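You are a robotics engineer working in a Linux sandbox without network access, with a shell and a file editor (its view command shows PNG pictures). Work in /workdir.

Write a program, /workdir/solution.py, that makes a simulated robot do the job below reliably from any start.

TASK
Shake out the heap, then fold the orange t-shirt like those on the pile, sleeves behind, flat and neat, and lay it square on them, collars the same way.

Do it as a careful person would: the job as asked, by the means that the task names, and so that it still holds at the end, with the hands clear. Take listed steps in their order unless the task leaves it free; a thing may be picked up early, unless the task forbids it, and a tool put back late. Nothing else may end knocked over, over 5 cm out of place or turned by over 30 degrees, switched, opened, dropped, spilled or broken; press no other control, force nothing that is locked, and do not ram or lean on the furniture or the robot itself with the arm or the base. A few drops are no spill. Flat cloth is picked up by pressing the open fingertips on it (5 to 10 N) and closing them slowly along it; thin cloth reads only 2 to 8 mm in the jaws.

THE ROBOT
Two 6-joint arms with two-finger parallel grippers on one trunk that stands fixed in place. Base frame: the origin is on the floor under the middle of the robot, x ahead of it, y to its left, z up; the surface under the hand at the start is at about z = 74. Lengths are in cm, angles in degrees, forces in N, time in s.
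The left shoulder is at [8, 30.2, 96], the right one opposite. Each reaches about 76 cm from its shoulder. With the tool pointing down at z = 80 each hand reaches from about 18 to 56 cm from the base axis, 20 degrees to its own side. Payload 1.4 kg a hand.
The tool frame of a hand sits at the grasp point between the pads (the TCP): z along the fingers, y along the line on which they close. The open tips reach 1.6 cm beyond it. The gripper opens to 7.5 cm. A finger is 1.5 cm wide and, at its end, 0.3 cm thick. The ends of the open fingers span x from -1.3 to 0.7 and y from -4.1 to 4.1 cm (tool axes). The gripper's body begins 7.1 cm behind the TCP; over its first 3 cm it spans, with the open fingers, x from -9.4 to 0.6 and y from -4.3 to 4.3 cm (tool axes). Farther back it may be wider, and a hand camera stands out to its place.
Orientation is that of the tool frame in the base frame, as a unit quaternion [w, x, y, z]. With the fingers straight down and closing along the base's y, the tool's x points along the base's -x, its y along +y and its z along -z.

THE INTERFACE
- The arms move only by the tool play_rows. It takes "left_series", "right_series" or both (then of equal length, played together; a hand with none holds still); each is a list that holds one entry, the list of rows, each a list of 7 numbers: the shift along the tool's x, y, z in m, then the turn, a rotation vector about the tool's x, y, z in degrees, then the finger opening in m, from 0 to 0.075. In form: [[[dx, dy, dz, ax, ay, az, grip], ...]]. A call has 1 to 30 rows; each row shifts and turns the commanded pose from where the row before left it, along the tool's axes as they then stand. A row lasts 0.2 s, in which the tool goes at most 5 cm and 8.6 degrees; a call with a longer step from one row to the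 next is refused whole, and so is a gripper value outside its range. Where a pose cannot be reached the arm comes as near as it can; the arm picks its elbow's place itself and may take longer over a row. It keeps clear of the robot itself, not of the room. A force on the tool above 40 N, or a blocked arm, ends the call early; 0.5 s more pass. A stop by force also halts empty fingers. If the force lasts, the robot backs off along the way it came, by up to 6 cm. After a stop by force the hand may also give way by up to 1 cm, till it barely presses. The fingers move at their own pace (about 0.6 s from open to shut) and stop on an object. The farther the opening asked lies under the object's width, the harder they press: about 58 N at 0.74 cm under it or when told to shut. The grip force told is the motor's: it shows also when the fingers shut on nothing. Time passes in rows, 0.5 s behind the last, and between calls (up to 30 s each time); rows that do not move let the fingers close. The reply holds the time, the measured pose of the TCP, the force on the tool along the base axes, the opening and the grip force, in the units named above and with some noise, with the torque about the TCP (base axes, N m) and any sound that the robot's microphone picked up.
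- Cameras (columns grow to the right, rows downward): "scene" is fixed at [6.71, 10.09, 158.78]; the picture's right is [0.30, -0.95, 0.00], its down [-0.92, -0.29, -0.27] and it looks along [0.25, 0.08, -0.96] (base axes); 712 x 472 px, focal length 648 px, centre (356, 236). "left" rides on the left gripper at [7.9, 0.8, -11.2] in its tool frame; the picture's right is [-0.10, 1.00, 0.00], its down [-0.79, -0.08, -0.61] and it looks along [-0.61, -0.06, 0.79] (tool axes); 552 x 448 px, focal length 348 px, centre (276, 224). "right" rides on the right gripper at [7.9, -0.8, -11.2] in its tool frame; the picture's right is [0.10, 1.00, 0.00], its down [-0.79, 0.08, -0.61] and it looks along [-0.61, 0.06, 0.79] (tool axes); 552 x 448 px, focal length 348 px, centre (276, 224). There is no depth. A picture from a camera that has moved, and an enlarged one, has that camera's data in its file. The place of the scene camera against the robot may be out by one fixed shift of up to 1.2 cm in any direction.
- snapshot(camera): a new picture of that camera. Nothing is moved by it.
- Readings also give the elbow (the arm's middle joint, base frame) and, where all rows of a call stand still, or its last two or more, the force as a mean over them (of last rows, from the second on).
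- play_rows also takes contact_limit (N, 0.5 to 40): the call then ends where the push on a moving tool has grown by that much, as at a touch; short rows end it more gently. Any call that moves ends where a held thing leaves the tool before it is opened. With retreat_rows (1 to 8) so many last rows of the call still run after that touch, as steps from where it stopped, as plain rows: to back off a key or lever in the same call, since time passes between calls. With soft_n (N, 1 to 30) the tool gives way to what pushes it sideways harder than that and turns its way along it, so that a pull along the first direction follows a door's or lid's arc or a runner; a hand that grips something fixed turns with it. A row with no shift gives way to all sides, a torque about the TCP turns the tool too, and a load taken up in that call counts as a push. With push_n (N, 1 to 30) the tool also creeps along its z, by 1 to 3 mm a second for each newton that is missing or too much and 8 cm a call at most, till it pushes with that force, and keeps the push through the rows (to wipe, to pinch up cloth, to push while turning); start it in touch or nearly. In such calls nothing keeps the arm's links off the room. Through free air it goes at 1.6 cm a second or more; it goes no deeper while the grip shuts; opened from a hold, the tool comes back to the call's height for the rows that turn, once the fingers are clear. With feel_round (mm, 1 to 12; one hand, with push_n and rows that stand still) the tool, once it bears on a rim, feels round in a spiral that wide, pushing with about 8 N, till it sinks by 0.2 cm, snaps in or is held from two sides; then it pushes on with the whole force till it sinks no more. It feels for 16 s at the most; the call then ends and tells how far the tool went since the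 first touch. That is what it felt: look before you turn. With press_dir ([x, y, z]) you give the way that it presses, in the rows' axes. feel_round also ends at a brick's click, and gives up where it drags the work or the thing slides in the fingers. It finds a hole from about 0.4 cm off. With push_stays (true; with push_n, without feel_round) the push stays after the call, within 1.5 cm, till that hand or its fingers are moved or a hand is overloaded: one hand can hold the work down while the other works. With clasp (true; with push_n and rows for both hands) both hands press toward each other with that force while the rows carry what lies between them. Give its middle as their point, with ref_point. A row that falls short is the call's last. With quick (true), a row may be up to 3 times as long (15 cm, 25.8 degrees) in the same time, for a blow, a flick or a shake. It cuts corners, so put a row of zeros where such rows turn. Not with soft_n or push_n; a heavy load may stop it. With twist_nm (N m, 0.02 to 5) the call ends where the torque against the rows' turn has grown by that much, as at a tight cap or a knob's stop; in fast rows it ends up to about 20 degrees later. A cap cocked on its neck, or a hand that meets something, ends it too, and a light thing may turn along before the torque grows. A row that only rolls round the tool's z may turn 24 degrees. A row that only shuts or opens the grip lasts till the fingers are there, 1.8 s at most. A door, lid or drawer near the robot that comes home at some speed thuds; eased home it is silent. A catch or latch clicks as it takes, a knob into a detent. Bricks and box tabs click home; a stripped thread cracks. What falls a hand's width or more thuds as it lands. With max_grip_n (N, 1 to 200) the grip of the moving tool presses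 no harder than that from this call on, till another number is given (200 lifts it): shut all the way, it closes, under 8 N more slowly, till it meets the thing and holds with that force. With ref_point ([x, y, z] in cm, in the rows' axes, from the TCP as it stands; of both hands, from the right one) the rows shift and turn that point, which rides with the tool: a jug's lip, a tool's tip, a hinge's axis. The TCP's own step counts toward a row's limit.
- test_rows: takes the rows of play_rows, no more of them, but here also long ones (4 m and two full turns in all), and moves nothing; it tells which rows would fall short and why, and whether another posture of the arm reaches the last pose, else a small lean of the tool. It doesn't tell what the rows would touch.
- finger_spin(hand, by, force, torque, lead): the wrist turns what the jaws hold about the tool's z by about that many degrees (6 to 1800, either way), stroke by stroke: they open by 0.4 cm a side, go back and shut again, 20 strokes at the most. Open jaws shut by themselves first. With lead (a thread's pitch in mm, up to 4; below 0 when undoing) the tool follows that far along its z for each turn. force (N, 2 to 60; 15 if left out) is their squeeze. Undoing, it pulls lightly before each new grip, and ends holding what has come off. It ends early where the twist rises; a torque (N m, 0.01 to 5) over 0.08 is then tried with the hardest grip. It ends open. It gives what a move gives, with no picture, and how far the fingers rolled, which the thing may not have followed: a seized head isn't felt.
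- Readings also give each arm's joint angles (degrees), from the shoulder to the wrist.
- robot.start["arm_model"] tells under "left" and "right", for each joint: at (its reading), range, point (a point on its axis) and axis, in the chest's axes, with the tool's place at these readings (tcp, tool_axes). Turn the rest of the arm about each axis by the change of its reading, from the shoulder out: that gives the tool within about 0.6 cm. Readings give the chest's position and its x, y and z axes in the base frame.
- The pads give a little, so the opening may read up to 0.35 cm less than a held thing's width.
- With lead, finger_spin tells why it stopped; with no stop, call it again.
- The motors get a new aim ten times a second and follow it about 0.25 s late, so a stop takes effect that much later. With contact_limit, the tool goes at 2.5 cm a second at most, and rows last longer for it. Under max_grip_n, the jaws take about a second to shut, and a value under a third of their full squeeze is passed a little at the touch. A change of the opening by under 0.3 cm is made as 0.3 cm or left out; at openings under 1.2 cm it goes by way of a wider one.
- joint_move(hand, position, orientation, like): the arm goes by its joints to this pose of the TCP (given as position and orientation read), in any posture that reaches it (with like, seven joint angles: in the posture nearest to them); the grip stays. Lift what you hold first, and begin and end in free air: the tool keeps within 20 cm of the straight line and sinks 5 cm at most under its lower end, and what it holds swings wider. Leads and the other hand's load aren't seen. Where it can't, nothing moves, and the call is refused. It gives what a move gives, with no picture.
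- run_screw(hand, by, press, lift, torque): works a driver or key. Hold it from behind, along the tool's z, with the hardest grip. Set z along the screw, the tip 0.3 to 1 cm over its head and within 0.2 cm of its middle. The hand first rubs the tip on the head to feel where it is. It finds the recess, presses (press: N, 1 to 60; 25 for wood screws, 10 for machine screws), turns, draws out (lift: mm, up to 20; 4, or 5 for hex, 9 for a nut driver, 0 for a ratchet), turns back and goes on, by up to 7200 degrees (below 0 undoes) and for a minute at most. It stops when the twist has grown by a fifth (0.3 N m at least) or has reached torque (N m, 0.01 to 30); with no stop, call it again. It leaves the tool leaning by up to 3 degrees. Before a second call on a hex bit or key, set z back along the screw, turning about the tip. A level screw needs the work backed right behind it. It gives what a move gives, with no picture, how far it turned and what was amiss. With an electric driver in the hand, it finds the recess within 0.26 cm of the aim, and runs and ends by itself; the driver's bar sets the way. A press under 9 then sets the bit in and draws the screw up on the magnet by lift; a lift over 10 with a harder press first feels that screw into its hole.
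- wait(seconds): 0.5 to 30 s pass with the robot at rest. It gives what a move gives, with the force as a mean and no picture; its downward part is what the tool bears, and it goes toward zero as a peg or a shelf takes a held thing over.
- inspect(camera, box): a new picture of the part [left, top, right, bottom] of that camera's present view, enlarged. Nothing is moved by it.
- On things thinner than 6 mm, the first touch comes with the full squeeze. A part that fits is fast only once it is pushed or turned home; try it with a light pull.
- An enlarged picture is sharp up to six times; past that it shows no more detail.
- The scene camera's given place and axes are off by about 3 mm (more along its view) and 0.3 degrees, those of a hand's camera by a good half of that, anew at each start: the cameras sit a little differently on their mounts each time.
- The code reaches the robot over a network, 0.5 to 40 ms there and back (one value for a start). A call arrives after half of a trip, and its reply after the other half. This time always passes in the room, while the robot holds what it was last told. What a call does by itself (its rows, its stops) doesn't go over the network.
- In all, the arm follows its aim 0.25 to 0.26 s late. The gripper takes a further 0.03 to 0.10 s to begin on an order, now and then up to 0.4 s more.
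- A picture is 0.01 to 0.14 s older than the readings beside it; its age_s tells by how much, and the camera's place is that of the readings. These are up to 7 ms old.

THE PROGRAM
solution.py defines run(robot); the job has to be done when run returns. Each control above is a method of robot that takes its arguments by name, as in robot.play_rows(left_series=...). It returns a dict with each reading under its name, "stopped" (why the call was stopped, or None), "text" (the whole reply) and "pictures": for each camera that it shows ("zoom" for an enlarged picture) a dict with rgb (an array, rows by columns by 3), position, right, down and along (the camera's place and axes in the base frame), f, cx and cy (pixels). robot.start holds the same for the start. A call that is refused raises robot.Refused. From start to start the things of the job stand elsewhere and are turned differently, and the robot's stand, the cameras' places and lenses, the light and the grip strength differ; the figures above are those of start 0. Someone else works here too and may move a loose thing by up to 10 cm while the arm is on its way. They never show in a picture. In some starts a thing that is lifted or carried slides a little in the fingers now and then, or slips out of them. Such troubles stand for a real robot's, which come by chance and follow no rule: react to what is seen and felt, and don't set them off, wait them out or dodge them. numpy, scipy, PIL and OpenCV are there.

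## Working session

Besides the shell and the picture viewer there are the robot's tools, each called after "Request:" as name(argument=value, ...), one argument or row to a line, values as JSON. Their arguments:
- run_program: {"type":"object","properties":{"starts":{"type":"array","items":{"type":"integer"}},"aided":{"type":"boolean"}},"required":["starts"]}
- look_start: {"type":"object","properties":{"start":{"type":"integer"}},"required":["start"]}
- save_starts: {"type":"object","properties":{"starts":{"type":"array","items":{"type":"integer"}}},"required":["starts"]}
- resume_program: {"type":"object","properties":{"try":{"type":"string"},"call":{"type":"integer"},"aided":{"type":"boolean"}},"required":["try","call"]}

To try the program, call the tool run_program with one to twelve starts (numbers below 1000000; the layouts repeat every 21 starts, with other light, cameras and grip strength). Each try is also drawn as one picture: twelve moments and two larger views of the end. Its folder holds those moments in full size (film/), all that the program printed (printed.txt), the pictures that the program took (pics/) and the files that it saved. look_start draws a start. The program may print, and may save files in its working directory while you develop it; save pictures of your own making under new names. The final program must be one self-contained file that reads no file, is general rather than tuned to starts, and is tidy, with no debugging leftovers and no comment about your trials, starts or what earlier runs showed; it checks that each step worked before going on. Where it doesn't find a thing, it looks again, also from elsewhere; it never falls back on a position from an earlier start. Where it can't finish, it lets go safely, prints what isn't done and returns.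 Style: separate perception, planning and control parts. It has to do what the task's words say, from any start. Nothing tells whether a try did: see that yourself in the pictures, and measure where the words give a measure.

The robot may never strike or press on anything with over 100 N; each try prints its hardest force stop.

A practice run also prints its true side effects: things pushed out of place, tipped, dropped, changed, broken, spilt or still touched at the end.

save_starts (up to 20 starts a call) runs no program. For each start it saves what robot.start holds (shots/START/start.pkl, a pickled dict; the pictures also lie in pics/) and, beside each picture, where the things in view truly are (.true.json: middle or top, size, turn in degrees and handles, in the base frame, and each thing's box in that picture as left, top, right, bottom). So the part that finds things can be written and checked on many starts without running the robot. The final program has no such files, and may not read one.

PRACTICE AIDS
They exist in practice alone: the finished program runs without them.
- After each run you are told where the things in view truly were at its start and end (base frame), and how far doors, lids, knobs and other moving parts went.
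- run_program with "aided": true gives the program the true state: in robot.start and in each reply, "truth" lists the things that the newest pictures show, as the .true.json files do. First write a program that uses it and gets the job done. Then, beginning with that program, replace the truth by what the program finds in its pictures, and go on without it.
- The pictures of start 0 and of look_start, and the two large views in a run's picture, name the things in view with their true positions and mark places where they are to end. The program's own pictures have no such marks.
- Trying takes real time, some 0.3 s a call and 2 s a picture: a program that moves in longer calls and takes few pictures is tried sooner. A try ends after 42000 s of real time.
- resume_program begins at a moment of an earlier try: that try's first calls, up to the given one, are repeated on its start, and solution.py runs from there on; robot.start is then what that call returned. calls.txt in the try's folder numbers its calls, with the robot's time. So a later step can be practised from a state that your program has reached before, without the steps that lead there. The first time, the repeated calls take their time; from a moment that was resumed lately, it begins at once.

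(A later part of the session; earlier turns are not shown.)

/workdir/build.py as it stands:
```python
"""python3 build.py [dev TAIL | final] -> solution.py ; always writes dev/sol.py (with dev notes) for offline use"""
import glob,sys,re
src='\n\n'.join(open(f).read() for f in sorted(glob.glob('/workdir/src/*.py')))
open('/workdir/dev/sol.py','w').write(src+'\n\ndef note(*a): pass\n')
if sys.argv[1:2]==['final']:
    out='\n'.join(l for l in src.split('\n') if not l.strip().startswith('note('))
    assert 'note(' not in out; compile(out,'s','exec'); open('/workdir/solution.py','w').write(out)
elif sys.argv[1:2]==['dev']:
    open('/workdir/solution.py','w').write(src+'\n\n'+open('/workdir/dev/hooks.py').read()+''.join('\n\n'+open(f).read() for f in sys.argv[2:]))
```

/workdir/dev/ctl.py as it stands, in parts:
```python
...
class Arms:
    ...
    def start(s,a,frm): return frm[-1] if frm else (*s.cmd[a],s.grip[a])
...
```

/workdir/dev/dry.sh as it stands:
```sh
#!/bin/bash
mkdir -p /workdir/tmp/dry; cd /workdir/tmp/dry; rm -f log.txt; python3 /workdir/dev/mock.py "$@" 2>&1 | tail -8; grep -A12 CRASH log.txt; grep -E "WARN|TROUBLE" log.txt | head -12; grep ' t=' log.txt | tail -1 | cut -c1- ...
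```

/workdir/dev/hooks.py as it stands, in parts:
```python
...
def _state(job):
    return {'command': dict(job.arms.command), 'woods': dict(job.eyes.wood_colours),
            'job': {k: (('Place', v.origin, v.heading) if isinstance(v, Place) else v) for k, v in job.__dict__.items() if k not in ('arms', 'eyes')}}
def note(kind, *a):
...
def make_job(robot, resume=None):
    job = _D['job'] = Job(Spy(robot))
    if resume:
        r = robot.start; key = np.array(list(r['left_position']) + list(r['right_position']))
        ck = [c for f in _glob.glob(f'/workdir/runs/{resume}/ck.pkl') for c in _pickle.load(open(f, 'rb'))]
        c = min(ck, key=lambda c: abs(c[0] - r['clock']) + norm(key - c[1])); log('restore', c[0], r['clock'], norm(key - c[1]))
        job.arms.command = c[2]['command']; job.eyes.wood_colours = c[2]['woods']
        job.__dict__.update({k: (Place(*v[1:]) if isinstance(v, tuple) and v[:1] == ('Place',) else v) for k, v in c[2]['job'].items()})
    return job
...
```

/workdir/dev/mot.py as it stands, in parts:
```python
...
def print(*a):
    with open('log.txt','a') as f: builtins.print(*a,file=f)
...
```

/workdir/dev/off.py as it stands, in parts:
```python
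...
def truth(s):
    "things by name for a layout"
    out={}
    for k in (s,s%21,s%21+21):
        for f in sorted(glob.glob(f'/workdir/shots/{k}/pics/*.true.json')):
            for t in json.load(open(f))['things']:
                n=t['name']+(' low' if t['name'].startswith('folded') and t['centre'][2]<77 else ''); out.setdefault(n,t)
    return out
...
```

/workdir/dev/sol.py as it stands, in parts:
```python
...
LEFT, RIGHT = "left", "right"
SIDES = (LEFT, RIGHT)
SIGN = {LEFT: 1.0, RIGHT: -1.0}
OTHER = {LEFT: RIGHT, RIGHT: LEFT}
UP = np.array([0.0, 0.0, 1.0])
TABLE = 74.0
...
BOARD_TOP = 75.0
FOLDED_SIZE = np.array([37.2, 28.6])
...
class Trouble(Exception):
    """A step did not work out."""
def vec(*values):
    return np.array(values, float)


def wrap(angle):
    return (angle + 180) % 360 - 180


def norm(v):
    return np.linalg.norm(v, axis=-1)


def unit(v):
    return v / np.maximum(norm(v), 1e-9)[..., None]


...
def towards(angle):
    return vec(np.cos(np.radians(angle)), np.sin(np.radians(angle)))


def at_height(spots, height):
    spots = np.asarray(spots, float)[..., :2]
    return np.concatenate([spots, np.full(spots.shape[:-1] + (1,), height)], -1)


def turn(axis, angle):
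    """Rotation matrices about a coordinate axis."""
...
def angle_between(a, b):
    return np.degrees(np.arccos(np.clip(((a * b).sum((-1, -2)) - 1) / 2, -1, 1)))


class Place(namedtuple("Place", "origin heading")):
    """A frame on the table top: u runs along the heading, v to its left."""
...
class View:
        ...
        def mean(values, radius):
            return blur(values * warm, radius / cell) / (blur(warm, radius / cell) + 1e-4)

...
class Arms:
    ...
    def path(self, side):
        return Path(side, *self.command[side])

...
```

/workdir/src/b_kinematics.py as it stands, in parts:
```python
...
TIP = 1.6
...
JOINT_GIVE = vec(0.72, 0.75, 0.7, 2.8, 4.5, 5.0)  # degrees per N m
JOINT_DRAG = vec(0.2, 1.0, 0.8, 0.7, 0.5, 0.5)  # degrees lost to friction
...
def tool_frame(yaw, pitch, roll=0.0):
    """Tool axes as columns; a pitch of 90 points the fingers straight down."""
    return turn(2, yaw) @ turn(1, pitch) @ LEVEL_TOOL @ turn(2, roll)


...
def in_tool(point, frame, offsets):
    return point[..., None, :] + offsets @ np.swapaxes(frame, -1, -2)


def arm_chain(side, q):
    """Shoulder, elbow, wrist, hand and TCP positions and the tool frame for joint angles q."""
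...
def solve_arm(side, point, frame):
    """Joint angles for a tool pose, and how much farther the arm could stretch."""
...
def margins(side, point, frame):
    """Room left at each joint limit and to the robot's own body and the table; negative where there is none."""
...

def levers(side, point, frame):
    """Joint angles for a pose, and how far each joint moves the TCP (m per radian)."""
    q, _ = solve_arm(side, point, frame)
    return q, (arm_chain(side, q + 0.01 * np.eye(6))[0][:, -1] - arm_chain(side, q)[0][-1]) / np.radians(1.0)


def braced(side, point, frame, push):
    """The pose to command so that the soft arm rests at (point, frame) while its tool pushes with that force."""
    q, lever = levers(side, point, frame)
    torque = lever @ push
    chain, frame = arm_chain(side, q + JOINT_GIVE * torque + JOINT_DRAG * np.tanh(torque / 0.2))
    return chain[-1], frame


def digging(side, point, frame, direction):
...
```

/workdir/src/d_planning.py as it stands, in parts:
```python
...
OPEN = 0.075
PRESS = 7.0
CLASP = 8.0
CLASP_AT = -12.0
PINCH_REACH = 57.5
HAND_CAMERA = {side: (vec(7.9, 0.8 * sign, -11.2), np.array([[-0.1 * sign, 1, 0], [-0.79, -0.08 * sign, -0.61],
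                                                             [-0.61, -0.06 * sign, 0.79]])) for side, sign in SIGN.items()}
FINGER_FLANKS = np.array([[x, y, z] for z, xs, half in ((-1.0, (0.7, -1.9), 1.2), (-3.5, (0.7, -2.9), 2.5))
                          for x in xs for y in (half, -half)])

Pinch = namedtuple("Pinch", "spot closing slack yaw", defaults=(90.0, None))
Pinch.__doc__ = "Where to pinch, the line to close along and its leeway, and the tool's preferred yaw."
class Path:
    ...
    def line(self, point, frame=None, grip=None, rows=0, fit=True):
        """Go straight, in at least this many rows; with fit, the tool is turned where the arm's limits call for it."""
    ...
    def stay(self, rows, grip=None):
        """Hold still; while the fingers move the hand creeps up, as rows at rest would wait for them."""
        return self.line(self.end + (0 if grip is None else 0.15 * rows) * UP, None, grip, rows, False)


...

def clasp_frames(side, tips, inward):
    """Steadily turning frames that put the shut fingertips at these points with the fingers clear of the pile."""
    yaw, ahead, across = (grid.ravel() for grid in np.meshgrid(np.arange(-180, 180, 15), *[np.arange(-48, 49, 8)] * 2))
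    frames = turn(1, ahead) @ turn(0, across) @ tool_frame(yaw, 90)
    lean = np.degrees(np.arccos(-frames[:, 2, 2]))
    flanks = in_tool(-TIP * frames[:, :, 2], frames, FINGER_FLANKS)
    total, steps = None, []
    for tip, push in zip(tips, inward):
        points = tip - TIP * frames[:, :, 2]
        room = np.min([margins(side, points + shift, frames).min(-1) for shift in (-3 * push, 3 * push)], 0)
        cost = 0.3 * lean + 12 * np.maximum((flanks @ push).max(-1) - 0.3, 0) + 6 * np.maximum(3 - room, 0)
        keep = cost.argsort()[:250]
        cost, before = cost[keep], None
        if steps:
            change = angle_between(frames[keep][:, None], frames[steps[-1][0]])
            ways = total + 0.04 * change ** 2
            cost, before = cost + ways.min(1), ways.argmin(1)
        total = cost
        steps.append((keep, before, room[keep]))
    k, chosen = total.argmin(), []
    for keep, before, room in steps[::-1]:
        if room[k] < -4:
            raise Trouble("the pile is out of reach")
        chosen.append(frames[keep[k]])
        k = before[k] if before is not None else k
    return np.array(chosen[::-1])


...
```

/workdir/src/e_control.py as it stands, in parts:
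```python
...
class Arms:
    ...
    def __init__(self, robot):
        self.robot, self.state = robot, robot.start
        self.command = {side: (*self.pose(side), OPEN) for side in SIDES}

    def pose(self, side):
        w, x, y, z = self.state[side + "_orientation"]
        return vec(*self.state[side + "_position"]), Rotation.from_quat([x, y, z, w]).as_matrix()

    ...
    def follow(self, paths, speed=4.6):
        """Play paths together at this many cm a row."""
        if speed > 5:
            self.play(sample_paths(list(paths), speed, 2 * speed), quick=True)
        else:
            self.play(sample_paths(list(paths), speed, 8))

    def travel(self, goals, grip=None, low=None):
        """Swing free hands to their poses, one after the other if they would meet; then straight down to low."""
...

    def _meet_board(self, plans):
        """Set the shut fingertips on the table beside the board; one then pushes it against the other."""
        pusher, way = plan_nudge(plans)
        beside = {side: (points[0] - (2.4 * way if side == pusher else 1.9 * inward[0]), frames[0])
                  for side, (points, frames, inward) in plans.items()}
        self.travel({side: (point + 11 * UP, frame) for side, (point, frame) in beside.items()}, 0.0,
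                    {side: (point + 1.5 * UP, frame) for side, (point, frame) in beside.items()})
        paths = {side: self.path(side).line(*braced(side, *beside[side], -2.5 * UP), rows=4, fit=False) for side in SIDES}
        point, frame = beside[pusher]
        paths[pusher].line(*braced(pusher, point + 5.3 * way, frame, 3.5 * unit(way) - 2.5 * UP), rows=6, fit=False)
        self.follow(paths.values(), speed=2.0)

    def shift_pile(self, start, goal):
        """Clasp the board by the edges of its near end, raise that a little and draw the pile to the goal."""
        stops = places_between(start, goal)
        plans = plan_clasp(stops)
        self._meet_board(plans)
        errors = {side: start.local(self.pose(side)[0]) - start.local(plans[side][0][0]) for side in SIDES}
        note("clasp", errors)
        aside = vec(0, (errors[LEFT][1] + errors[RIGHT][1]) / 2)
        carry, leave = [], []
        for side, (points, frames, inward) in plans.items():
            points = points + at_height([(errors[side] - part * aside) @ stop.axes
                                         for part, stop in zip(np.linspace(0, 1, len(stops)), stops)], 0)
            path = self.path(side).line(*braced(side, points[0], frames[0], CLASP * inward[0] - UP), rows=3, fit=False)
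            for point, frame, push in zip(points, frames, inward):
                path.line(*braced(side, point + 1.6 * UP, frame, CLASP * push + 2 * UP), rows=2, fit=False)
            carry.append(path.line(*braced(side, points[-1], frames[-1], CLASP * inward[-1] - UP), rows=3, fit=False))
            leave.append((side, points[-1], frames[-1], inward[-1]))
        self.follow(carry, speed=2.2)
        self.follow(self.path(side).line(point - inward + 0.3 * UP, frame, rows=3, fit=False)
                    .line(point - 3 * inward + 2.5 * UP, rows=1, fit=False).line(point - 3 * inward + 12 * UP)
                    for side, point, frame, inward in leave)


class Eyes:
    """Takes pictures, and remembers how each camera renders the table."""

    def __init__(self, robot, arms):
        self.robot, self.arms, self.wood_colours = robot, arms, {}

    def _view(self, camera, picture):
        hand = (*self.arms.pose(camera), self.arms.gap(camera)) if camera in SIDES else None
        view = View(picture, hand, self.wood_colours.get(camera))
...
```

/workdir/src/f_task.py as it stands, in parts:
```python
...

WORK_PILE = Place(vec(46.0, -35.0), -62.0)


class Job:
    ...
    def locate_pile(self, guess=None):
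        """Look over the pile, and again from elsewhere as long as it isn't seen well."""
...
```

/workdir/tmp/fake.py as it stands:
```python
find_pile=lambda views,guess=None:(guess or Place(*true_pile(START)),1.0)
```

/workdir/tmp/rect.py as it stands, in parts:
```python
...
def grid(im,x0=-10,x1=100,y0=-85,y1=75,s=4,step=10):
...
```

```bash
cd /workdir; for s in 0 1 10 16 19 3 9; do echo "== $s"; grep -v "look_at\|travel<locate\|lettering\|stops so far\|^#[0-9]* see [a-z()]*$" runs/031_start$s/log.txt | cut -c1-230 | sed 's/<slide_pile//' | head -14; done; python3 - <<'E'
import sys; sys.path.insert(0,'/workdir/dev')
from off import *
for s in (1,3): 
    for n,t in truth(s).items():
        if 'folded' in n or 'board' in n: print(n,{k:v for k,v in t.items() if k not in('name','box')})
E
```

```text
== 0
#2 see scene T [[42.2, 12.1, 74.2], [39.0, 14.0, 74.1], [42.0, 20.3, 77.0], [41.9, 18.9, 74.4]] neck [26.6, 18.5, 81.9] open 0.12 top 88.1 P [47.3, -39.5] -17.0
   pile (46.6,-38.9,-20.5) 0.58
   pile (46.4,-38.9,-20.4) 0.63
#13 [travel<move_pile] 6s t=13.7 | l [ 39.8 -15.3  77. ] e[-0.8  0.8 -0.4] 2d F[ 0 -1  1] g0.0 | r [ 27.1 -52.2  78. ] e[-0.4  0.4  0.6] 2d F[0 1 1] g0.0
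#14 [slide_pile<move_pile] 5s t=17.5 | l [ 49.9 -17.9  79.2] e[4.8 0.5 4.5] 9d F[4 3 5] g0.0 | r [ 28.1 -32.1  77.9] e[-2.6 -0.8 -1.4] 7d F[-3 -7 -3] g0.0
#15 [slide_pile<move_pile] 2s t=19.4 | l [ 55.4 -13.9  86.2] e[-0.1 -0.2 -1.7] 1d F[ 0  0 -2] g0.0 | r [ 24.4 -33.   87.7] e[ 0.7 -0.3 -0.7] 2d F[ 1  1 -1] g0.0
#17 see scene T [[42.2, 12.1, 74.2], [39.0, 14.0, 74.1], [42.0, 20.3, 77.0], [41.9, 18.9, 74.4]] neck [26.6, 18.5, 81.9] open 0.12 top 88.1 P [48.7, -38.2] -56.0
   pile (47.2,-37.3,-54.5) 0.57
   pile (46.6,-37.5,-56.5) 0.62
#29 [travel<move_pile] 7s t=33.7 | l [ 54.  -15.1  77.2] e[-0.6  0.2  0.1] 2d F[ 1 -1  0] g0.0 | r [ 22.6 -36.9  77.9] e[-0.8  0.7  0.5] 3d F[0 0 1] g0.0
#30 [slide_pile<move_pile] 4s t=37.3 | l [ 35.3 -24.1  80.4] e[-0.5  0.5 -1.5] 2d F[ 4 -6 -2] g0.0 | r [ 28.8 -44.1  79. ] e[-0.1  0.5  1. ] 1d F[-2  4  4] g0.0
#31 [slide_pile<move_pile] 2s t=39.2 | l [ 40.9 -17.4  87.6] e[ 0.5 -0.8 -0.9] 1d F[0 0 0] g0.0 | r [ 28.3 -52.2  87.6] e[ 0.6 -0.2 -0.8] 1d F[ 0  0 -2] g0.0
#33 see scene T [[42.2, 12.1, 74.2], [39.0, 14.0, 74.1], [42.0, 20.3, 77.0], [41.9, 18.9, 74.4]] neck [26.6, 18.5, 81.9] open 0.12 top 88.1 P [48.3, -43.3] -46.0
   pile (45.3,-39.6,-25.7) 0.46
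== 1
#2 see scene T [[42.2, 12.1, 74.2], [39.0, 14.0, 74.1], [42.0, 20.3, 77.0], [41.9, 18.9, 74.4]] neck [26.6, 18.5, 81.9] open 0.12 top 88.1 P [45.9, -33.7] 11.0
   pile (42.1,-33.8,8.6) 0.48
   pile (45.4,-33.4,-171.9) 0.54
   pile (39.4,-34.1,-172.1) 0.52
TROUBLE the pile was not found
== 10
#2 see scene T [[47.1, 21.8, 74.9], [36.8, 18.3, 74.1], [46.3, 31.2, 74.8], [45.2, 14.1, 74.1]] neck [27.0, 23.9, 74.4] open 0.12 top 87.2
#4 see right T [[47.1, 21.8, 74.9], [36.8, 18.3, 74.1], [46.3, 31.2, 74.8], [45.2, 14.1, 74.1]] neck [27.0, 23.9, 74.4] open 0.12 top 87.2 P [58.8, -26.4] 20.0
   pile (58.2,-27.6,19.3) 0.81
#7 [travel<move_pile] 6s t=8.5 | l [ 38.9 -13.1  77.2] e[-0.7  0.5 -0.2] 2d F[0 0 0] g0.0 | r [ 51.3 -49.5  78. ] e[-0.6  0.3  0.4] 2d F[-1  0  0] g0.0
#8 [slide_pile<move_pile] 6s t=13.0 | l [ 49.7 -17.   78.5] e[4.6 1.4 3.8] 7d F[2 7 6] g0.0 | r [ 28.7 -33.3  77.7] e[-1.3 -1.2 -1. ] 6d F[-6 -5  2] g0.0
#9 [slide_pile<move_pile] 2s t=15.0 | l [ 55.6 -13.9  86.3] e[ 0.1 -0.1 -1.7] 1d F[ 0  0 -1] g0.0 | r [ 24.2 -33.2  87.6] e[ 0.6 -0.1 -0.6] 2d F[ 1  1 -1] g0.0
#11 see scene T [[47.1, 21.8, 74.9], [36.8, 18.3, 74.1], [46.3, 31.2, 74.8], [45.2, 14.1, 74.1]] neck [27.0, 23.9, 74.4] open 0.12 top 87.2 P [50.2, -35.8] -48.0
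   pile (49.6,-34.2,-112.5) 0.59
   pile (52.6,-31.6,-17.8) 0.72
#20 [travel<move_pile] 5s t=28.2 | l [45.  -8.8 77.4] e[-0.7  0.4 -0.1] 2d F[0 0 1] g0.0 | r [ 33.7 -45.9  78. ] e[-0.6  0.2  0.5] 2d F[-1  0  2] g0.0
#21 [slide_pile<move_pile] 4s t=31.7 | l [ 46.7 -19.3  79.8] e[ 1.6 -0.9  5.1] 6d F[0 3 7] g0.0 | r [ 29.8 -32.5  78.5] e[-0.2 -0.4 -0.2] 2d F[-2  0  3] g0.0
#22 [slide_pile<move_pile] 2s t=33.7 | l [ 55.6 -13.9  86.4] e[ 0.1 -0.1 -1.6] 1d F[ 0  0 -1] g0.0 | r [ 24.1 -33.   87.5] e[ 0.5  0.  -0.7] 1d F[ 1  1 -2] g0.0
#24 see scene T [[47.1, 21.8, 74.9], [36.8, 18.3, 74.1], [46.3, 31.2, 74.8], [45.2, 14.1, 74.1]] neck [27.0, 23.9, 74.4] open 0.12 top 87.2 P [51.6, -36.6] -70.0
   pile (54.1,-32.7,-81.5) 0.52
== 16
#2 see scene T [[42.1, 16.8, 74.9], [31.8, 13.3, 74.1], [41.3, 26.2, 74.8], [40.2, 9.1, 74.1]] neck [22.0, 18.9, 74.4] open 0.12 top 87.2
#5 see right T [[42.1, 16.8, 74.9], [31.8, 13.3, 74.1], [41.3, 26.2, 74.8], [40.2, 9.1, 74.1]] neck [22.0, 18.9, 74.4] open 0.12 top 87.2 P [50.0, -31.1] 20.0
   pile (46.9,-32.1,-161.5) 0.77
TROUBLE the pile is out of reach
== 19
#2 see scene T [[21.9, 22.2, 74.9], [32.3, 25.7, 74.1], [22.8, 12.8, 74.8], [23.9, 29.9, 74.1]] neck [42.0, 20.0, 74.4] open 0.12 top 87.2 P [46.1, -31.6] 24.0
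   pile (20.0,22.1,-148.5) 0.2
#10 see right T [[21.9, 22.2, 74.9], [32.3, 25.7, 74.1], [22.8, 12.8, 74.8], [23.9, 29.9, 74.1]] neck [42.0, 20.0, 74.4] open 0.12 top 87.2
#12 see right T [[21.9, 22.2, 74.9], [32.3, 25.7, 74.1], [22.8, 12.8, 74.8], [23.9, 29.9, 74.1]] neck [42.0, 20.0, 74.4] open 0.12 top 87.2 P [46.1, -31.6] 24.0
   pile (20.0,22.1,-148.5) 0.2
#14 see right T [[21.9, 22.2, 74.9], [32.3, 25.7, 74.1], [22.8, 12.8, 74.8], [23.9, 29.9, 74.1]] neck [42.0, 20.0, 74.4] open 0.12 top 87.2
   pile (20.0,22.1,-148.5) 0.2
TROUBLE the pile was not found
== 3
#2 see scene T [[21.9, 22.2, 74.9], [32.2, 25.7, 74.1], [22.7, 12.8, 74.8], [23.8, 29.9, 74.1]] neck [42.0, 20.1, 74.4] open 0.12 top 87.2
#4 see right T [[21.9, 22.2, 74.9], [32.2, 25.7, 74.1], [22.7, 12.8, 74.8], [23.8, 29.9, 74.1]] neck [42.0, 20.1, 74.4] open 0.12 top 87.2 P [49.6, -30.2] 17.0
   pile (48.8,-29.5,14.3) 0.66
#8 [travel<move_pile] 5s t=8.7 | l [ 30.6 -13.5  77.4] e[-0.8  0.5 -0.1] 2d F[1 0 1] g0.0 | r [ 40.1 -51.   78. ] e[-0.6  0.3  0.5] 2d F[0 0 0] g0.0
#9 [slide_pile<move_pile] 6s t=13.0 | l [ 48.3 -18.4  79.4] e[3.3 0.  4.7] 7d F[-4  6  8] g0.0 | r [ 29.1 -33.2  78.1] e[-0.8 -1.1 -0.6] 4d F[-3 -4  1] g0.0
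#10 [slide_pile<move_pile] 2s t=14.9 | l [ 55.4 -13.9  86.6] e[-0.1 -0.1 -1.4] 1d F[-1  0 -1] g0.0 | r [ 24.1 -33.1  87.3] e[ 0.5 -0.  -0.9] 1d F[ 1  1 -1] g0.0
#12 see scene T [[21.9, 22.2, 74.9], [32.2, 25.7, 74.1], [22.7, 12.8, 74.8], [23.8, 29.9, 74.1]] neck [42.0, 20.1, 74.4] open 0.12 top 87.2 P [48.9, -37.3] -50.0
   pile (45.0,-30.3,-51.9) 0.46
   pile (44.4,-30.5,-54.9) 0.51
   pile (43.7,-30.7,-56.0) 0.53
TROUBLE the pile was not found
== 9
#2 see scene T [[21.8, 21.9, 74.2], [25.0, 20.0, 74.1], [22.0, 13.7, 77.0], [22.1, 15.1, 74.4]] neck [37.4, 15.5, 81.9] open 0.12 top 88.1 P [49.4, -35.4] -19.0
   pile (20.5,18.0,161.8) 0.2
#9 see right T [[21.8, 21.9, 74.2], [25.0, 20.0, 74.1], [22.0, 13.7, 77.0], [22.1, 15.1, 74.4]] neck [37.4, 15.5, 81.9] open 0.12 top 88.1
#11 see right T [[21.8, 21.9, 74.2], [25.0, 20.0, 74.1], [22.0, 13.7, 77.0], [22.1, 15.1, 74.4]] neck [37.4, 15.5, 81.9] open 0.12 top 88.1 P [49.4, -35.4] -19.0
   pile (20.5,18.0,161.8) 0.2
#13 see right T [[21.8, 21.9, 74.2], [25.0, 20.0, 74.1], [22.0, 13.7, 77.0], [22.1, 15.1, 74.4]] neck [37.4, 15.5, 81.9] open 0.12 top 88.1
   pile (20.5,18.0,161.8) 0.2
TROUBLE the pile was not found
folded orange t-shirt {'centre': [45.9, -33.7, 77.9], 'size': [28.6, 37.2, 2.0], 'yaw': -79.0, 'tilt': 0, 'foot_top_z': [77.0, 78.9]}
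folded orange t-shirt low {'centre': [45.2, -33.2, 76.0], 'size': [28.6, 37.2, 2.0], 'yaw': -82.0, 'tilt': 0, 'foot_top_z': [75.0, 77.0]}
folded orange t-shirt {'centre': [49.6, -30.2, 77.9], 'size': [28.6, 37.2, 2.0], 'yaw': -73.0, 'tilt': 0, 'foot_top_z': [77.0, 78.9]}
folded orange t-shirt low {'centre': [48.8, -29.8, 76.0], 'size': [28.6, 37.2, 2.0], 'yaw': -76.0, 'tilt': 0, 'foot_top_z': [75.0, 77.0]}
shirt board {'centre': [49.4, -30.0, 74.5], 'size': [31.0, 38.0, 1.0], 'yaw': -75.0, 'tilt': 0, 'foot_top_z': [74.0, 75.0]}
```

```bash
cd /workdir && python3 - <<'E'
p='src/b_kinematics.py'; s=open(p).read()
s=s[:s.index('def levers(')]+'''def braced(side, point, frame, push):
    """The pose to command so that the soft arm rests at (point, frame) while its tool pushes with that force."""
    q, _ = solve_arm(side, point, frame)
    moved = arm_chain(side, q + 0.01 * np.eye(6))[0][:, -1] - arm_chain(side, q)[0][-1]
    torque = moved @ push / np.radians(1.0)
    chain, frame = arm_chain(side, q + JOINT_GIVE * torque + JOINT_DRAG * np.tanh(torque / 0.2))
    return chain[-1], frame
'''
open(p,'w').write(s)
p='src/d_planning.py'; s=open(p).read()
s=s[:s.index('def clasp_frames(')]+'''def clasp_poses(side, spots, inward):
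    """Steadily turning poses in which only the shut fingertips touch the lower shirt's edge, and what they cost."""
    yaw, ahead, across = (grid.ravel() for grid in np.meshgrid(np.arange(-180, 180, 15), *[np.arange(-56, 57, 8)] * 2))
    frames = turn(1, ahead) @ turn(0, across) @ tool_frame(yaw, 90)
    lean = np.degrees(np.arccos(-frames[:, 2, 2]))
    corners, flanks = (in_tool(np.zeros(3), frames, outline) for outline in (SHUT_TIP, FINGER_FLANKS))
    total, steps = None, []
    for spot, push in zip(spots, inward):
        lead = np.exp(6 * corners @ push)
        touch = (corners * lead[..., None]).sum(1) / lead.sum(1)[:, None]
        below = touch[:, 2] - corners[..., 2].min(1)
        points = at_height(spot, BOARD_TOP + 1) - touch + below[:, None] / 2 * UP
        room = np.min([margins(side, points + shift, frames).min(-1) for shift in (-4 * push, 2 * push - UP)], 0)
        cost = (0.15 * lean + 10 * below + 12 * np.maximum((flanks @ push).max(-1) - touch @ push + 0.3, 0)
                + 6 * np.maximum(3 - room, 0))
        keep = cost.argsort()[:250]
        cost, before = cost[keep], None
        if steps:
            ways = total + 0.04 * angle_between(frames[keep][:, None], steps[-1][1]) ** 2
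            cost, before = cost + ways.min(1), ways.argmin(1)
        total = cost
        steps.append((points[keep], frames[keep], before))
    k, chosen = total.argmin(), []
    for points, frames, before in steps[::-1]:
        chosen.insert(0, (points[k], frames[k]))
        k = before[k] if before is not None else k
    return total.min(), chosen


def plan_clasp(start, goal):
    """For each hand the steps of the pile's way: its pose, the edge's inward normal and the way to the other hand."""
    angle = wrap(goal.heading - start.heading)
    stops = [Place(start.origin + part * (goal.origin - start.origin), start.heading + part * angle)
             for part in np.linspace(0, 1, 6)]
    options = {side: [] for side in SIDES}
    for side, places in ((LEFT, (-14, -10)), (RIGHT, (-10, -4))):
        for along in places:
            spots = at_height([stop.spot(along, SIGN[side] * FOLDED_SIZE[1] / 2) for stop in stops], 0)
            inward = at_height([towards(stop.heading - 90 * SIGN[side]) for stop in stops], 0)
            options[side].append((*clasp_poses(side, spots, inward), spots, inward))
    best = {side: min(options[side], key=lambda option: option[0]) for side in SIDES}
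    note("clasp cost", [[round(option[0]) for option in options[side]] for side in SIDES])
    if max(option[0] for option in best.values()) > 400:
        raise Trouble("the pile is out of reach")
    return {side: [Clasp(*pose, push, way) for pose, push, way in zip(poses, inward, unit(best[OTHER[side]][2] - spots))]
            for side, (_, poses, spots, inward) in best.items()}
'''
s=s.replace('CLASP = 8.0\nCLASP_AT = -12.0\n','CLASP = 4.5\n')
a,b=s.index('FINGER_FLANKS ='),s.index('Pinch = namedtuple')
s=s[:a]+'''SHUT_TIP = np.array([[x, y, TIP] for x in (0.7, -1.3) for y in (0.3, -0.3)])
FINGER_FLANKS = np.array([[x, y, -1.0] for x in (0.7, -1.9) for y in (1.2, -1.2)])

Clasp = namedtuple("Clasp", "point frame inward squeeze")
'''+s[b:]
open(p,'w').write(s)
p='src/e_control.py'; s=open(p).read()
a,b=s.index('    def _meet_board('),s.index('class Eyes')
s=s[:a]+'''    def _feel_table(self, poses):
        """Touch the table with the shut fingertips to learn how far below their readings they really are."""
        lowest = {side: in_tool(*pose, SHUT_TIP)[:, 2].min() for side, pose in poses.items()}
        self.follow(self.path(side).line(*braced(side, point + (TABLE - lowest[side]) * UP, frame, -3 * UP), rows=4, fit=False)
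                    .stay(1) for side, (point, frame) in poses.items())
        for side in SIDES:
            sag = in_tool(*self.pose(side), SHUT_TIP)[:, 2].min() - TABLE
            self.sag[side] = sag if abs(sag) < 1.3 else 0.0
        note("sag", self.sag)

    def _close_in(self, clasps):
        """Bring the shut fingertips level against the lower shirt from both sides."""
        beside = {side: (clasp.point - 4.2 * clasp.inward, clasp.frame) for side, clasp in clasps.items()}
        self.travel({side: (point + 10 * UP, frame) for side, (point, frame) in beside.items()}, 0.0, beside)
        if not self.sag:
            self._feel_table(beside)
            self.follow(self.path(side).line(point + UP, frame, rows=2, fit=False) for side, (point, frame) in beside.items())
        errors = {side: np.zeros(3) for side in SIDES}
        for distance in (3.0, 1.9, -1.4):
            aims = {side: clasp.point - distance * clasp.inward + self.sag[side] * UP for side, clasp in clasps.items()}
            self.follow(self.path(side).line(aims[side] - errors[side], clasps[side].frame, rows=2 + 2 * (distance < 0), fit=False)
                        for side in SIDES)
            errors = {side: errors[side] + 0.7 * (self.pose(side)[0] - aims[side]) for side in SIDES}
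            note("off", {side: self.pose(side)[0] - aims[side] for side in SIDES})

    def turn_pile(self, start, goal):
        """Clasp the lower shirt by its edges and slide the pile round on its board."""
        plans = plan_clasp(start, goal)
        self._close_in({side: plan[0] for side, plan in plans.items()})
        errors = {side: self.pose(side)[0] - plan[0].point for side, plan in plans.items()}
        narrower = np.mean([errors[side] @ plans[side][0].inward for side in SIDES])
        note("clasp", errors, narrower)
        paths = {side: self.path(side) for side in SIDES}
        for side, plan in plans.items():
            for left, clasp in zip(np.linspace(1, 0, len(plan)), plan):
                point = clasp.point + left * errors[side] + (1 - left) * (narrower * clasp.inward + self.sag[side] * UP)
                paths[side].line(*braced(side, point, clasp.frame, CLASP * clasp.squeeze), rows=3, fit=False)
            paths[side].stay(1)
        self.follow(paths.values(), speed=2.2)
        for side, plan in plans.items():
            point, frame, inward = self.pose(side)[0] + 0.2 * UP, plan[-1].frame, plan[-1].inward
            paths[side] = self.path(side).line(point, frame, rows=3, fit=False).line(point - 2 * inward + 0.5 * UP, rows=2, fit=False)
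            paths[side].line(point - 4 * inward + 3 * UP, fit=False).line(point - 4 * inward + 11 * UP)
        self.follow(paths.values())


'''+s[b:]
s=s.replace('''        self.command = {side: (*self.pose(side), OPEN) for side in SIDES}
''','''        self.command = {side: (*self.pose(side), OPEN) for side in SIDES}
        self.sag = {}
''')
open(p,'w').write(s)
p='src/f_task.py'; s=open(p).read()
s=s.replace('shift_pile','turn_pile')
s=s.replace('WORK_PILE = Place(vec(46.0, -35.0), -62.0)\n','''WORK_PILE = Place(vec(47.0, -35.0), -62.0)


def work_place(home):
    """Where the pile is turned to, still on its board, so that both hands can reach over it."""
    shift = WORK_PILE.origin - home.origin
    return Place(home.origin + min(norm(shift), 6) * unit(shift), WORK_PILE.heading)
''')
open(p,'w').write(s)
p='dev/hooks.py'; s=open(p).read()
s=s.replace("'woods': dict(job.eyes.wood_colours),","'woods': dict(job.eyes.wood_colours), 'sag': dict(job.arms.sag),").replace("job.eyes.wood_colours = c[2]['woods']","job.eyes.wood_colours = c[2]['woods']; job.arms.sag = c[2]['sag']")
open(p,'w').write(s)
E
cat > dev/t_pile.py <<'E'
def go(robot):
    _os.environ['NOT'] = '1'
    job = make_job(robot)
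    job.home = job.locate_pile(); goal = work_place(job.home); note('goal', goal)
    job.arms.turn_pile(job.pile, goal); job.locate_pile(goal)
    job.arms.turn_pile(job.pile, job.home); job.locate_pile(job.home)
E
python3 build.py; python3 build.py dev dev/t_pile.py; for s in 0 1 9 10 18 19 7; do bash dev/dry.sh $s /workdir/tmp/fake.py; grep "clasp cost" tmp/dry/log.txt; done
```

```text
#25 [travel<look_at<locate_pile] 0s t=42.4 | r [ 42.6 -24.4 
   clasp cost [[69, 84], [41, 41]]
   clasp cost [[69, 84], [41, 41]]
#28 [travel<look_at<locate_pile] 0s t=42.0 | r [ 47.9 -26.7 
   clasp cost [[68, 79], [48, 45]]
   clasp cost [[68, 79], [48, 45]]
#25 [travel<look_at<locate_pile] 0s t=43.6 | r [ 45.3 -44.8 
   clasp cost [[69, 84], [41, 40]]
   clasp cost [[69, 84], [41, 40]]
#25 [travel<look_at<locate_pile] 0s t=42.8 | r [ 51.9 -39.9 
   clasp cost [[78, 99], [46, 50]]
   clasp cost [[78, 99], [46, 50]]
WARN reach _feel_table<_close_in<turn_pile left [ 20.9 -18.8  72.9] 7 -7.4
#28 [travel<look_at<locate_pile] 0s t=42.8 | r [ 31.2 -20.4 
   clasp cost [[73, 78], [49, 47]]
   clasp cost [[73, 78], [49, 47]]
WARN reach _feel_table<_close_in<turn_pile left [ 24.8 -16.9  72.7] 7 -10.2
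#28 [travel<look_at<locate_pile] 0s t=42.4 | r [ 47.6 -24.3 
   clasp cost [[68, 81], [50, 46]]
   clasp cost [[68, 81], [50, 46]]
#25 [travel<look_at<locate_pile] 0s t=43.2 | r [ 34.2 -45.2 
   clasp cost [[71, 76], [48, 44]]
   clasp cost [[71, 76], [48, 44]]
```

```bash
cd /workdir && python3 - <<'E'
p='src/d_planning.py'; s=open(p).read()
s=s.replace('''        room = np.min([margins(side, points + shift, frames).min(-1) for shift in (-4 * push, 2 * push - UP)], 0)
''','''        room = np.minimum(margins(side, points + 2 * push - UP, frames).min(-1),
                          margins(side, points - 4 * push - 4.5 * UP, frames)[:, :-1].min(-1) + 2)
''')
open(p,'w').write(s)
E
python3 build.py; python3 build.py dev dev/t_pile.py; for s in 18 19; do bash dev/dry.sh $s /workdir/tmp/fake.py; grep "clasp cost" tmp/dry/log.txt; done
```

```text
#28 [travel<look_at<locate_pile] 0s t=43.4 | r [ 31.2 -20.4 
   clasp cost [[89, 86], [53, 48]]
   clasp cost [[89, 86], [53, 48]]
#28 [travel<look_at<locate_pile] 0s t=44.4 | r [ 47.6 -24.3 
   clasp cost [[79, 78], [51, 49]]
   clasp cost [[79, 78], [51, 49]]
```

Request:
run_program(
  starts=[0,1,3,7,9,10,18,19],
  aided=true,
)

```text
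start 0: the program ran to its end; ended at 45 s after 29 calls; force stops 0; side effects: none; picture: runs/034_start0/film.png
truly, at the start (base frame, cm): orange t-shirt middle [32.4, 16.4, 78.6], its own corners (two of the hem, then the upper outer ends) [[42.2, 12.1, 74.2], [39.0, 14.0, 74.1], [42.0, 20.3, 77.0], [41.9, 18.9, 74.4]], the middle of its top edge [26.6, 18.5, 81.9], 12% lying open
truly, at the end (base frame, cm): orange t-shirt middle [32.4, 16.4, 78.6], its own corners (two of the hem, then the upper outer ends) [[42.2, 12.1, 74.2], [39.0, 14.0, 74.1], [42.0, 20.3, 77.0], [41.9, 18.9, 74.4]], the middle of its top edge [26.6, 18.5, 81.9], 12% lying open; folded orange t-shirt middle [49.4, -37.8, 77.9], turned -111.0 degrees; folded orange t-shirt middle [48.4, -37.7, 76.0], turned -111.0 degrees; shirt board middle [47.2, -38.9, 74.5], turned -109.0 degrees

start 1: the program ran to its end; ended at 47 s after 32 calls; force stops 0; side effects: promo pile was pushed out of place; picture: runs/034_start1/film.png
truly, at the start (base frame, cm): orange t-shirt middle [32.4, 16.4, 78.6], its own corners (two of the hem, then the upper outer ends) [[42.2, 12.1, 74.2], [39.0, 14.0, 74.1], [42.0, 20.3, 77.0], [41.9, 18.9, 74.4]], the middle of its top edge [26.6, 18.5, 81.9], 12% lying open; folded orange t-shirt middle [45.9, -33.7, 77.9], turned -79.0 degrees; folded orange t-shirt middle [45.2, -33.2, 76.0], turned -82.0 degrees
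truly, at the end (base frame, cm): orange t-shirt middle [32.4, 16.4, 78.6], its own corners (two of the hem, then the upper outer ends) [[42.2, 12.1, 74.2], [39.0, 14.0, 74.1], [42.0, 20.3, 77.0], [41.9, 18.9, 74.4]], the middle of its top edge [26.6, 18.5, 81.9], 12% lying open; folded orange t-shirt middle [51.0, -35.1, 77.9], turned -117.0 degrees; shirt board middle [45.5, -33.4, 74.5], turned -81.0 degrees; folded orange t-shirt middle [46.8, -30.6, 76.0], turned -105.0 degrees

start 3: the program ran to its end; ended at 10 s after 6 calls; force stops 1, the hardest at 40 N; side effects: none; picture: runs/034_start3/film.png
truly, at the start (base frame, cm): orange t-shirt middle [31.4, 23.5, 78.1], its own corners (two of the hem, then the upper outer ends) [[21.9, 22.2, 74.9], [32.2, 25.7, 74.1], [22.7, 12.8, 74.8], [23.8, 29.9, 74.1]], the middle of its top edge [42.0, 20.1, 74.4], 12% lying open; folded orange t-shirt middle [49.6, -30.2, 77.9], turned -73.0 degrees; folded orange t-shirt middle [48.8, -29.8, 76.0], turned -76.0 degrees; shirt board middle [49.4, -30.0, 74.5], turned -75.0 degrees
truly, at the end (base frame, cm): orange t-shirt middle [31.4, 23.5, 78.1], its own corners (two of the hem, then the upper outer ends) [[21.9, 22.2, 74.9], [32.2, 25.7, 74.1], [22.7, 12.8, 74.8], [23.8, 29.9, 74.1]], the middle of its top edge [42.0, 20.1, 74.4], 12% lying open; folded orange t-shirt middle [49.6, -30.2, 77.9], turned -73.0 degrees; folded orange t-shirt middle [48.8, -29.8, 76.0], turned -76.0 degrees; shirt board middle [49.4, -30.0, 74.5], turned -75.0 degrees

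start 7: the program ran to its end; ended at 46 s after 29 calls; force stops 0; side effects: promo pile was pushed out of place; picture: runs/034_start7/film.png
truly, at the start (base frame, cm): orange t-shirt middle [27.6, 20.5, 78.1], its own corners (two of the hem, then the upper outer ends) [[37.1, 21.8, 74.9], [26.8, 18.3, 74.1], [36.3, 31.2, 74.8], [35.2, 14.1, 74.1]], the middle of its top edge [17.0, 23.9, 74.4], 12% lying open; folded orange t-shirt middle [40.9, -32.3, 77.9], turned -88.0 degrees; folded orange t-shirt middle [40.3, -31.7, 76.0], turned -91.0 degrees; shirt board middle [40.8, -32.0, 74.5], turned -89.0 degrees
truly, at the end (base frame, cm): orange t-shirt middle [27.6, 20.5, 78.1], its own corners (two of the hem, then the upper outer ends) [[37.1, 21.8, 74.9], [26.8, 18.3, 74.1], [36.3, 31.2, 74.8], [35.2, 14.1, 74.1]], the middle of its top edge [17.0, 23.9, 74.4], 12% lying open; folded orange t-shirt middle [46.9, -35.1, 77.9], turned -115.0 degrees; shirt board middle [40.8, -32.0, 74.5], turned -90.0 degrees; folded orange t-shirt middle [43.0, -30.0, 76.0], turned -106.0 degrees

start 9: the program ran to its end; ended at 47 s after 30 calls; force stops 0; side effects: none; picture: runs/034_start9/film.png
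truly, at the start (base frame, cm): orange t-shirt middle [31.6, 17.6, 78.6], its own corners (two of the hem, then the upper outer ends) [[21.8, 21.9, 74.2], [25.0, 20.0, 74.1], [22.0, 13.7, 77.0], [22.1, 15.1, 74.4]], the middle of its top edge [37.4, 15.5, 81.9], 12% lying open; folded orange t-shirt middle [49.4, -35.4, 77.9], turned -109.0 degrees; folded orange t-shirt middle [49.0, -34.6, 76.0], turned -111.0 degrees; shirt board middle [49.4, -35.1, 74.5], turned -110.0 degrees
truly, at the end (base frame, cm): orange t-shirt middle [31.6, 17.6, 78.6], its own corners (two of the hem, then the upper outer ends) [[21.8, 21.9, 74.2], [25.0, 20.0, 74.1], [22.0, 13.7, 77.0], [22.1, 15.1, 74.4]], the middle of its top edge [37.4, 15.5, 81.9], 12% lying open; folded orange t-shirt middle [50.0, -35.5, 77.9], turned -119.0 degrees; folded orange t-shirt middle [50.0, -33.2, 76.0], turned -120.0 degrees; shirt board middle [49.3, -34.9, 74.5], turned -110.0 degrees

start 10: the program ran to its end; ended at 46 s after 26 calls; force stops 0; side effects: none; picture: runs/034_start10/film.png
truly, at the start (base frame, cm): orange t-shirt middle [37.6, 20.5, 78.1], its own corners (two of the hem, then the upper outer ends) [[47.1, 21.8, 74.9], [36.8, 18.3, 74.1], [46.3, 31.2, 74.8], [45.2, 14.1, 74.1]], the middle of its top edge [27.0, 23.9, 74.4], 12% lying open; folded orange t-shirt middle [58.8, -26.4, 77.9], turned -70.0 degrees; folded orange t-shirt middle [58.1, -26.1, 76.0], turned -72.0 degrees; shirt board middle [58.6, -26.3, 74.5], turned -71.0 degrees
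truly, at the end (base frame, cm): orange t-shirt middle [37.6, 20.5, 78.1], its own corners (two of the hem, then the upper outer ends) [[47.1, 21.8, 74.9], [36.8, 18.3, 74.1], [46.3, 31.2, 74.8], [45.2, 14.1, 74.1]], the middle of its top edge [27.0, 23.9, 74.4], 12% lying open; folded orange t-shirt middle [59.1, -28.1, 77.9], turned -76.0 degrees; folded orange t-shirt middle [57.6, -28.3, 76.0], turned -79.0 degrees; shirt board middle [58.1, -25.9, 74.5], turned -73.0 degrees

start 18: the program ran to its end; ended at 52 s after 37 calls; force stops 0; side effects: none; picture: runs/034_start18/film.png
truly, at the start (base frame, cm): orange t-shirt middle [27.6, 15.5, 78.1], its own corners (two of the hem, then the upper outer ends) [[37.1, 16.8, 74.9], [26.8, 13.3, 74.1], [36.3, 26.2, 74.8], [35.2, 9.1, 74.1]], the middle of its top edge [17.0, 18.9, 74.4], 12% lying open
truly, at the end (base frame, cm): orange t-shirt middle [27.6, 15.5, 78.1], its own corners (two of the hem, then the upper outer ends) [[37.1, 16.8, 74.9], [26.8, 13.3, 74.1], [36.3, 26.2, 74.8], [35.2, 9.1, 74.1]], the middle of its top edge [17.0, 18.9, 74.4], 12% lying open; folded orange t-shirt middle [39.4, -37.6, 77.9], turned -81.0 degrees; shirt board middle [40.3, -36.9, 74.5], turned -81.0 degrees; folded orange t-shirt middle [44.3, -34.4, 76.0], turned -111.0 degrees

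start 19: the program ran to its end; ended at 51 s after 33 calls; force stops 0; side effects: promo pile was pushed out of place; picture: runs/034_start19/film.png
truly, at the start (base frame, cm): orange t-shirt middle [31.4, 23.5, 78.1], its own corners (two of the hem, then the upper outer ends) [[21.9, 22.2, 74.9], [32.3, 25.7, 74.1], [22.8, 12.8, 74.8], [23.9, 29.9, 74.1]], the middle of its top edge [42.0, 20.0, 74.4], 12% lying open; folded orange t-shirt middle [46.1, -31.6, 77.9], turned -66.0 degrees; folded orange t-shirt middle [45.4, -31.3, 76.0], turned -68.0 degrees; shirt board middle [45.9, -31.4, 74.5], turned -67.0 degrees
truly, at the end (base frame, cm): orange t-shirt middle [31.4, 23.5, 78.1], its own corners (two of the hem, then the upper outer ends) [[21.9, 22.2, 74.9], [32.3, 25.7, 74.1], [22.8, 12.8, 74.8], [23.9, 29.9, 74.1]], the middle of its top edge [42.0, 20.0, 74.4], 12% lying open; folded orange t-shirt middle [49.9, -34.1, 77.9], turned -129.0 degrees; folded orange t-shirt middle [48.1, -29.9, 76.0], turned -113.0 degrees; shirt board middle [45.9, -31.3, 74.5], turned -67.0 degrees
```

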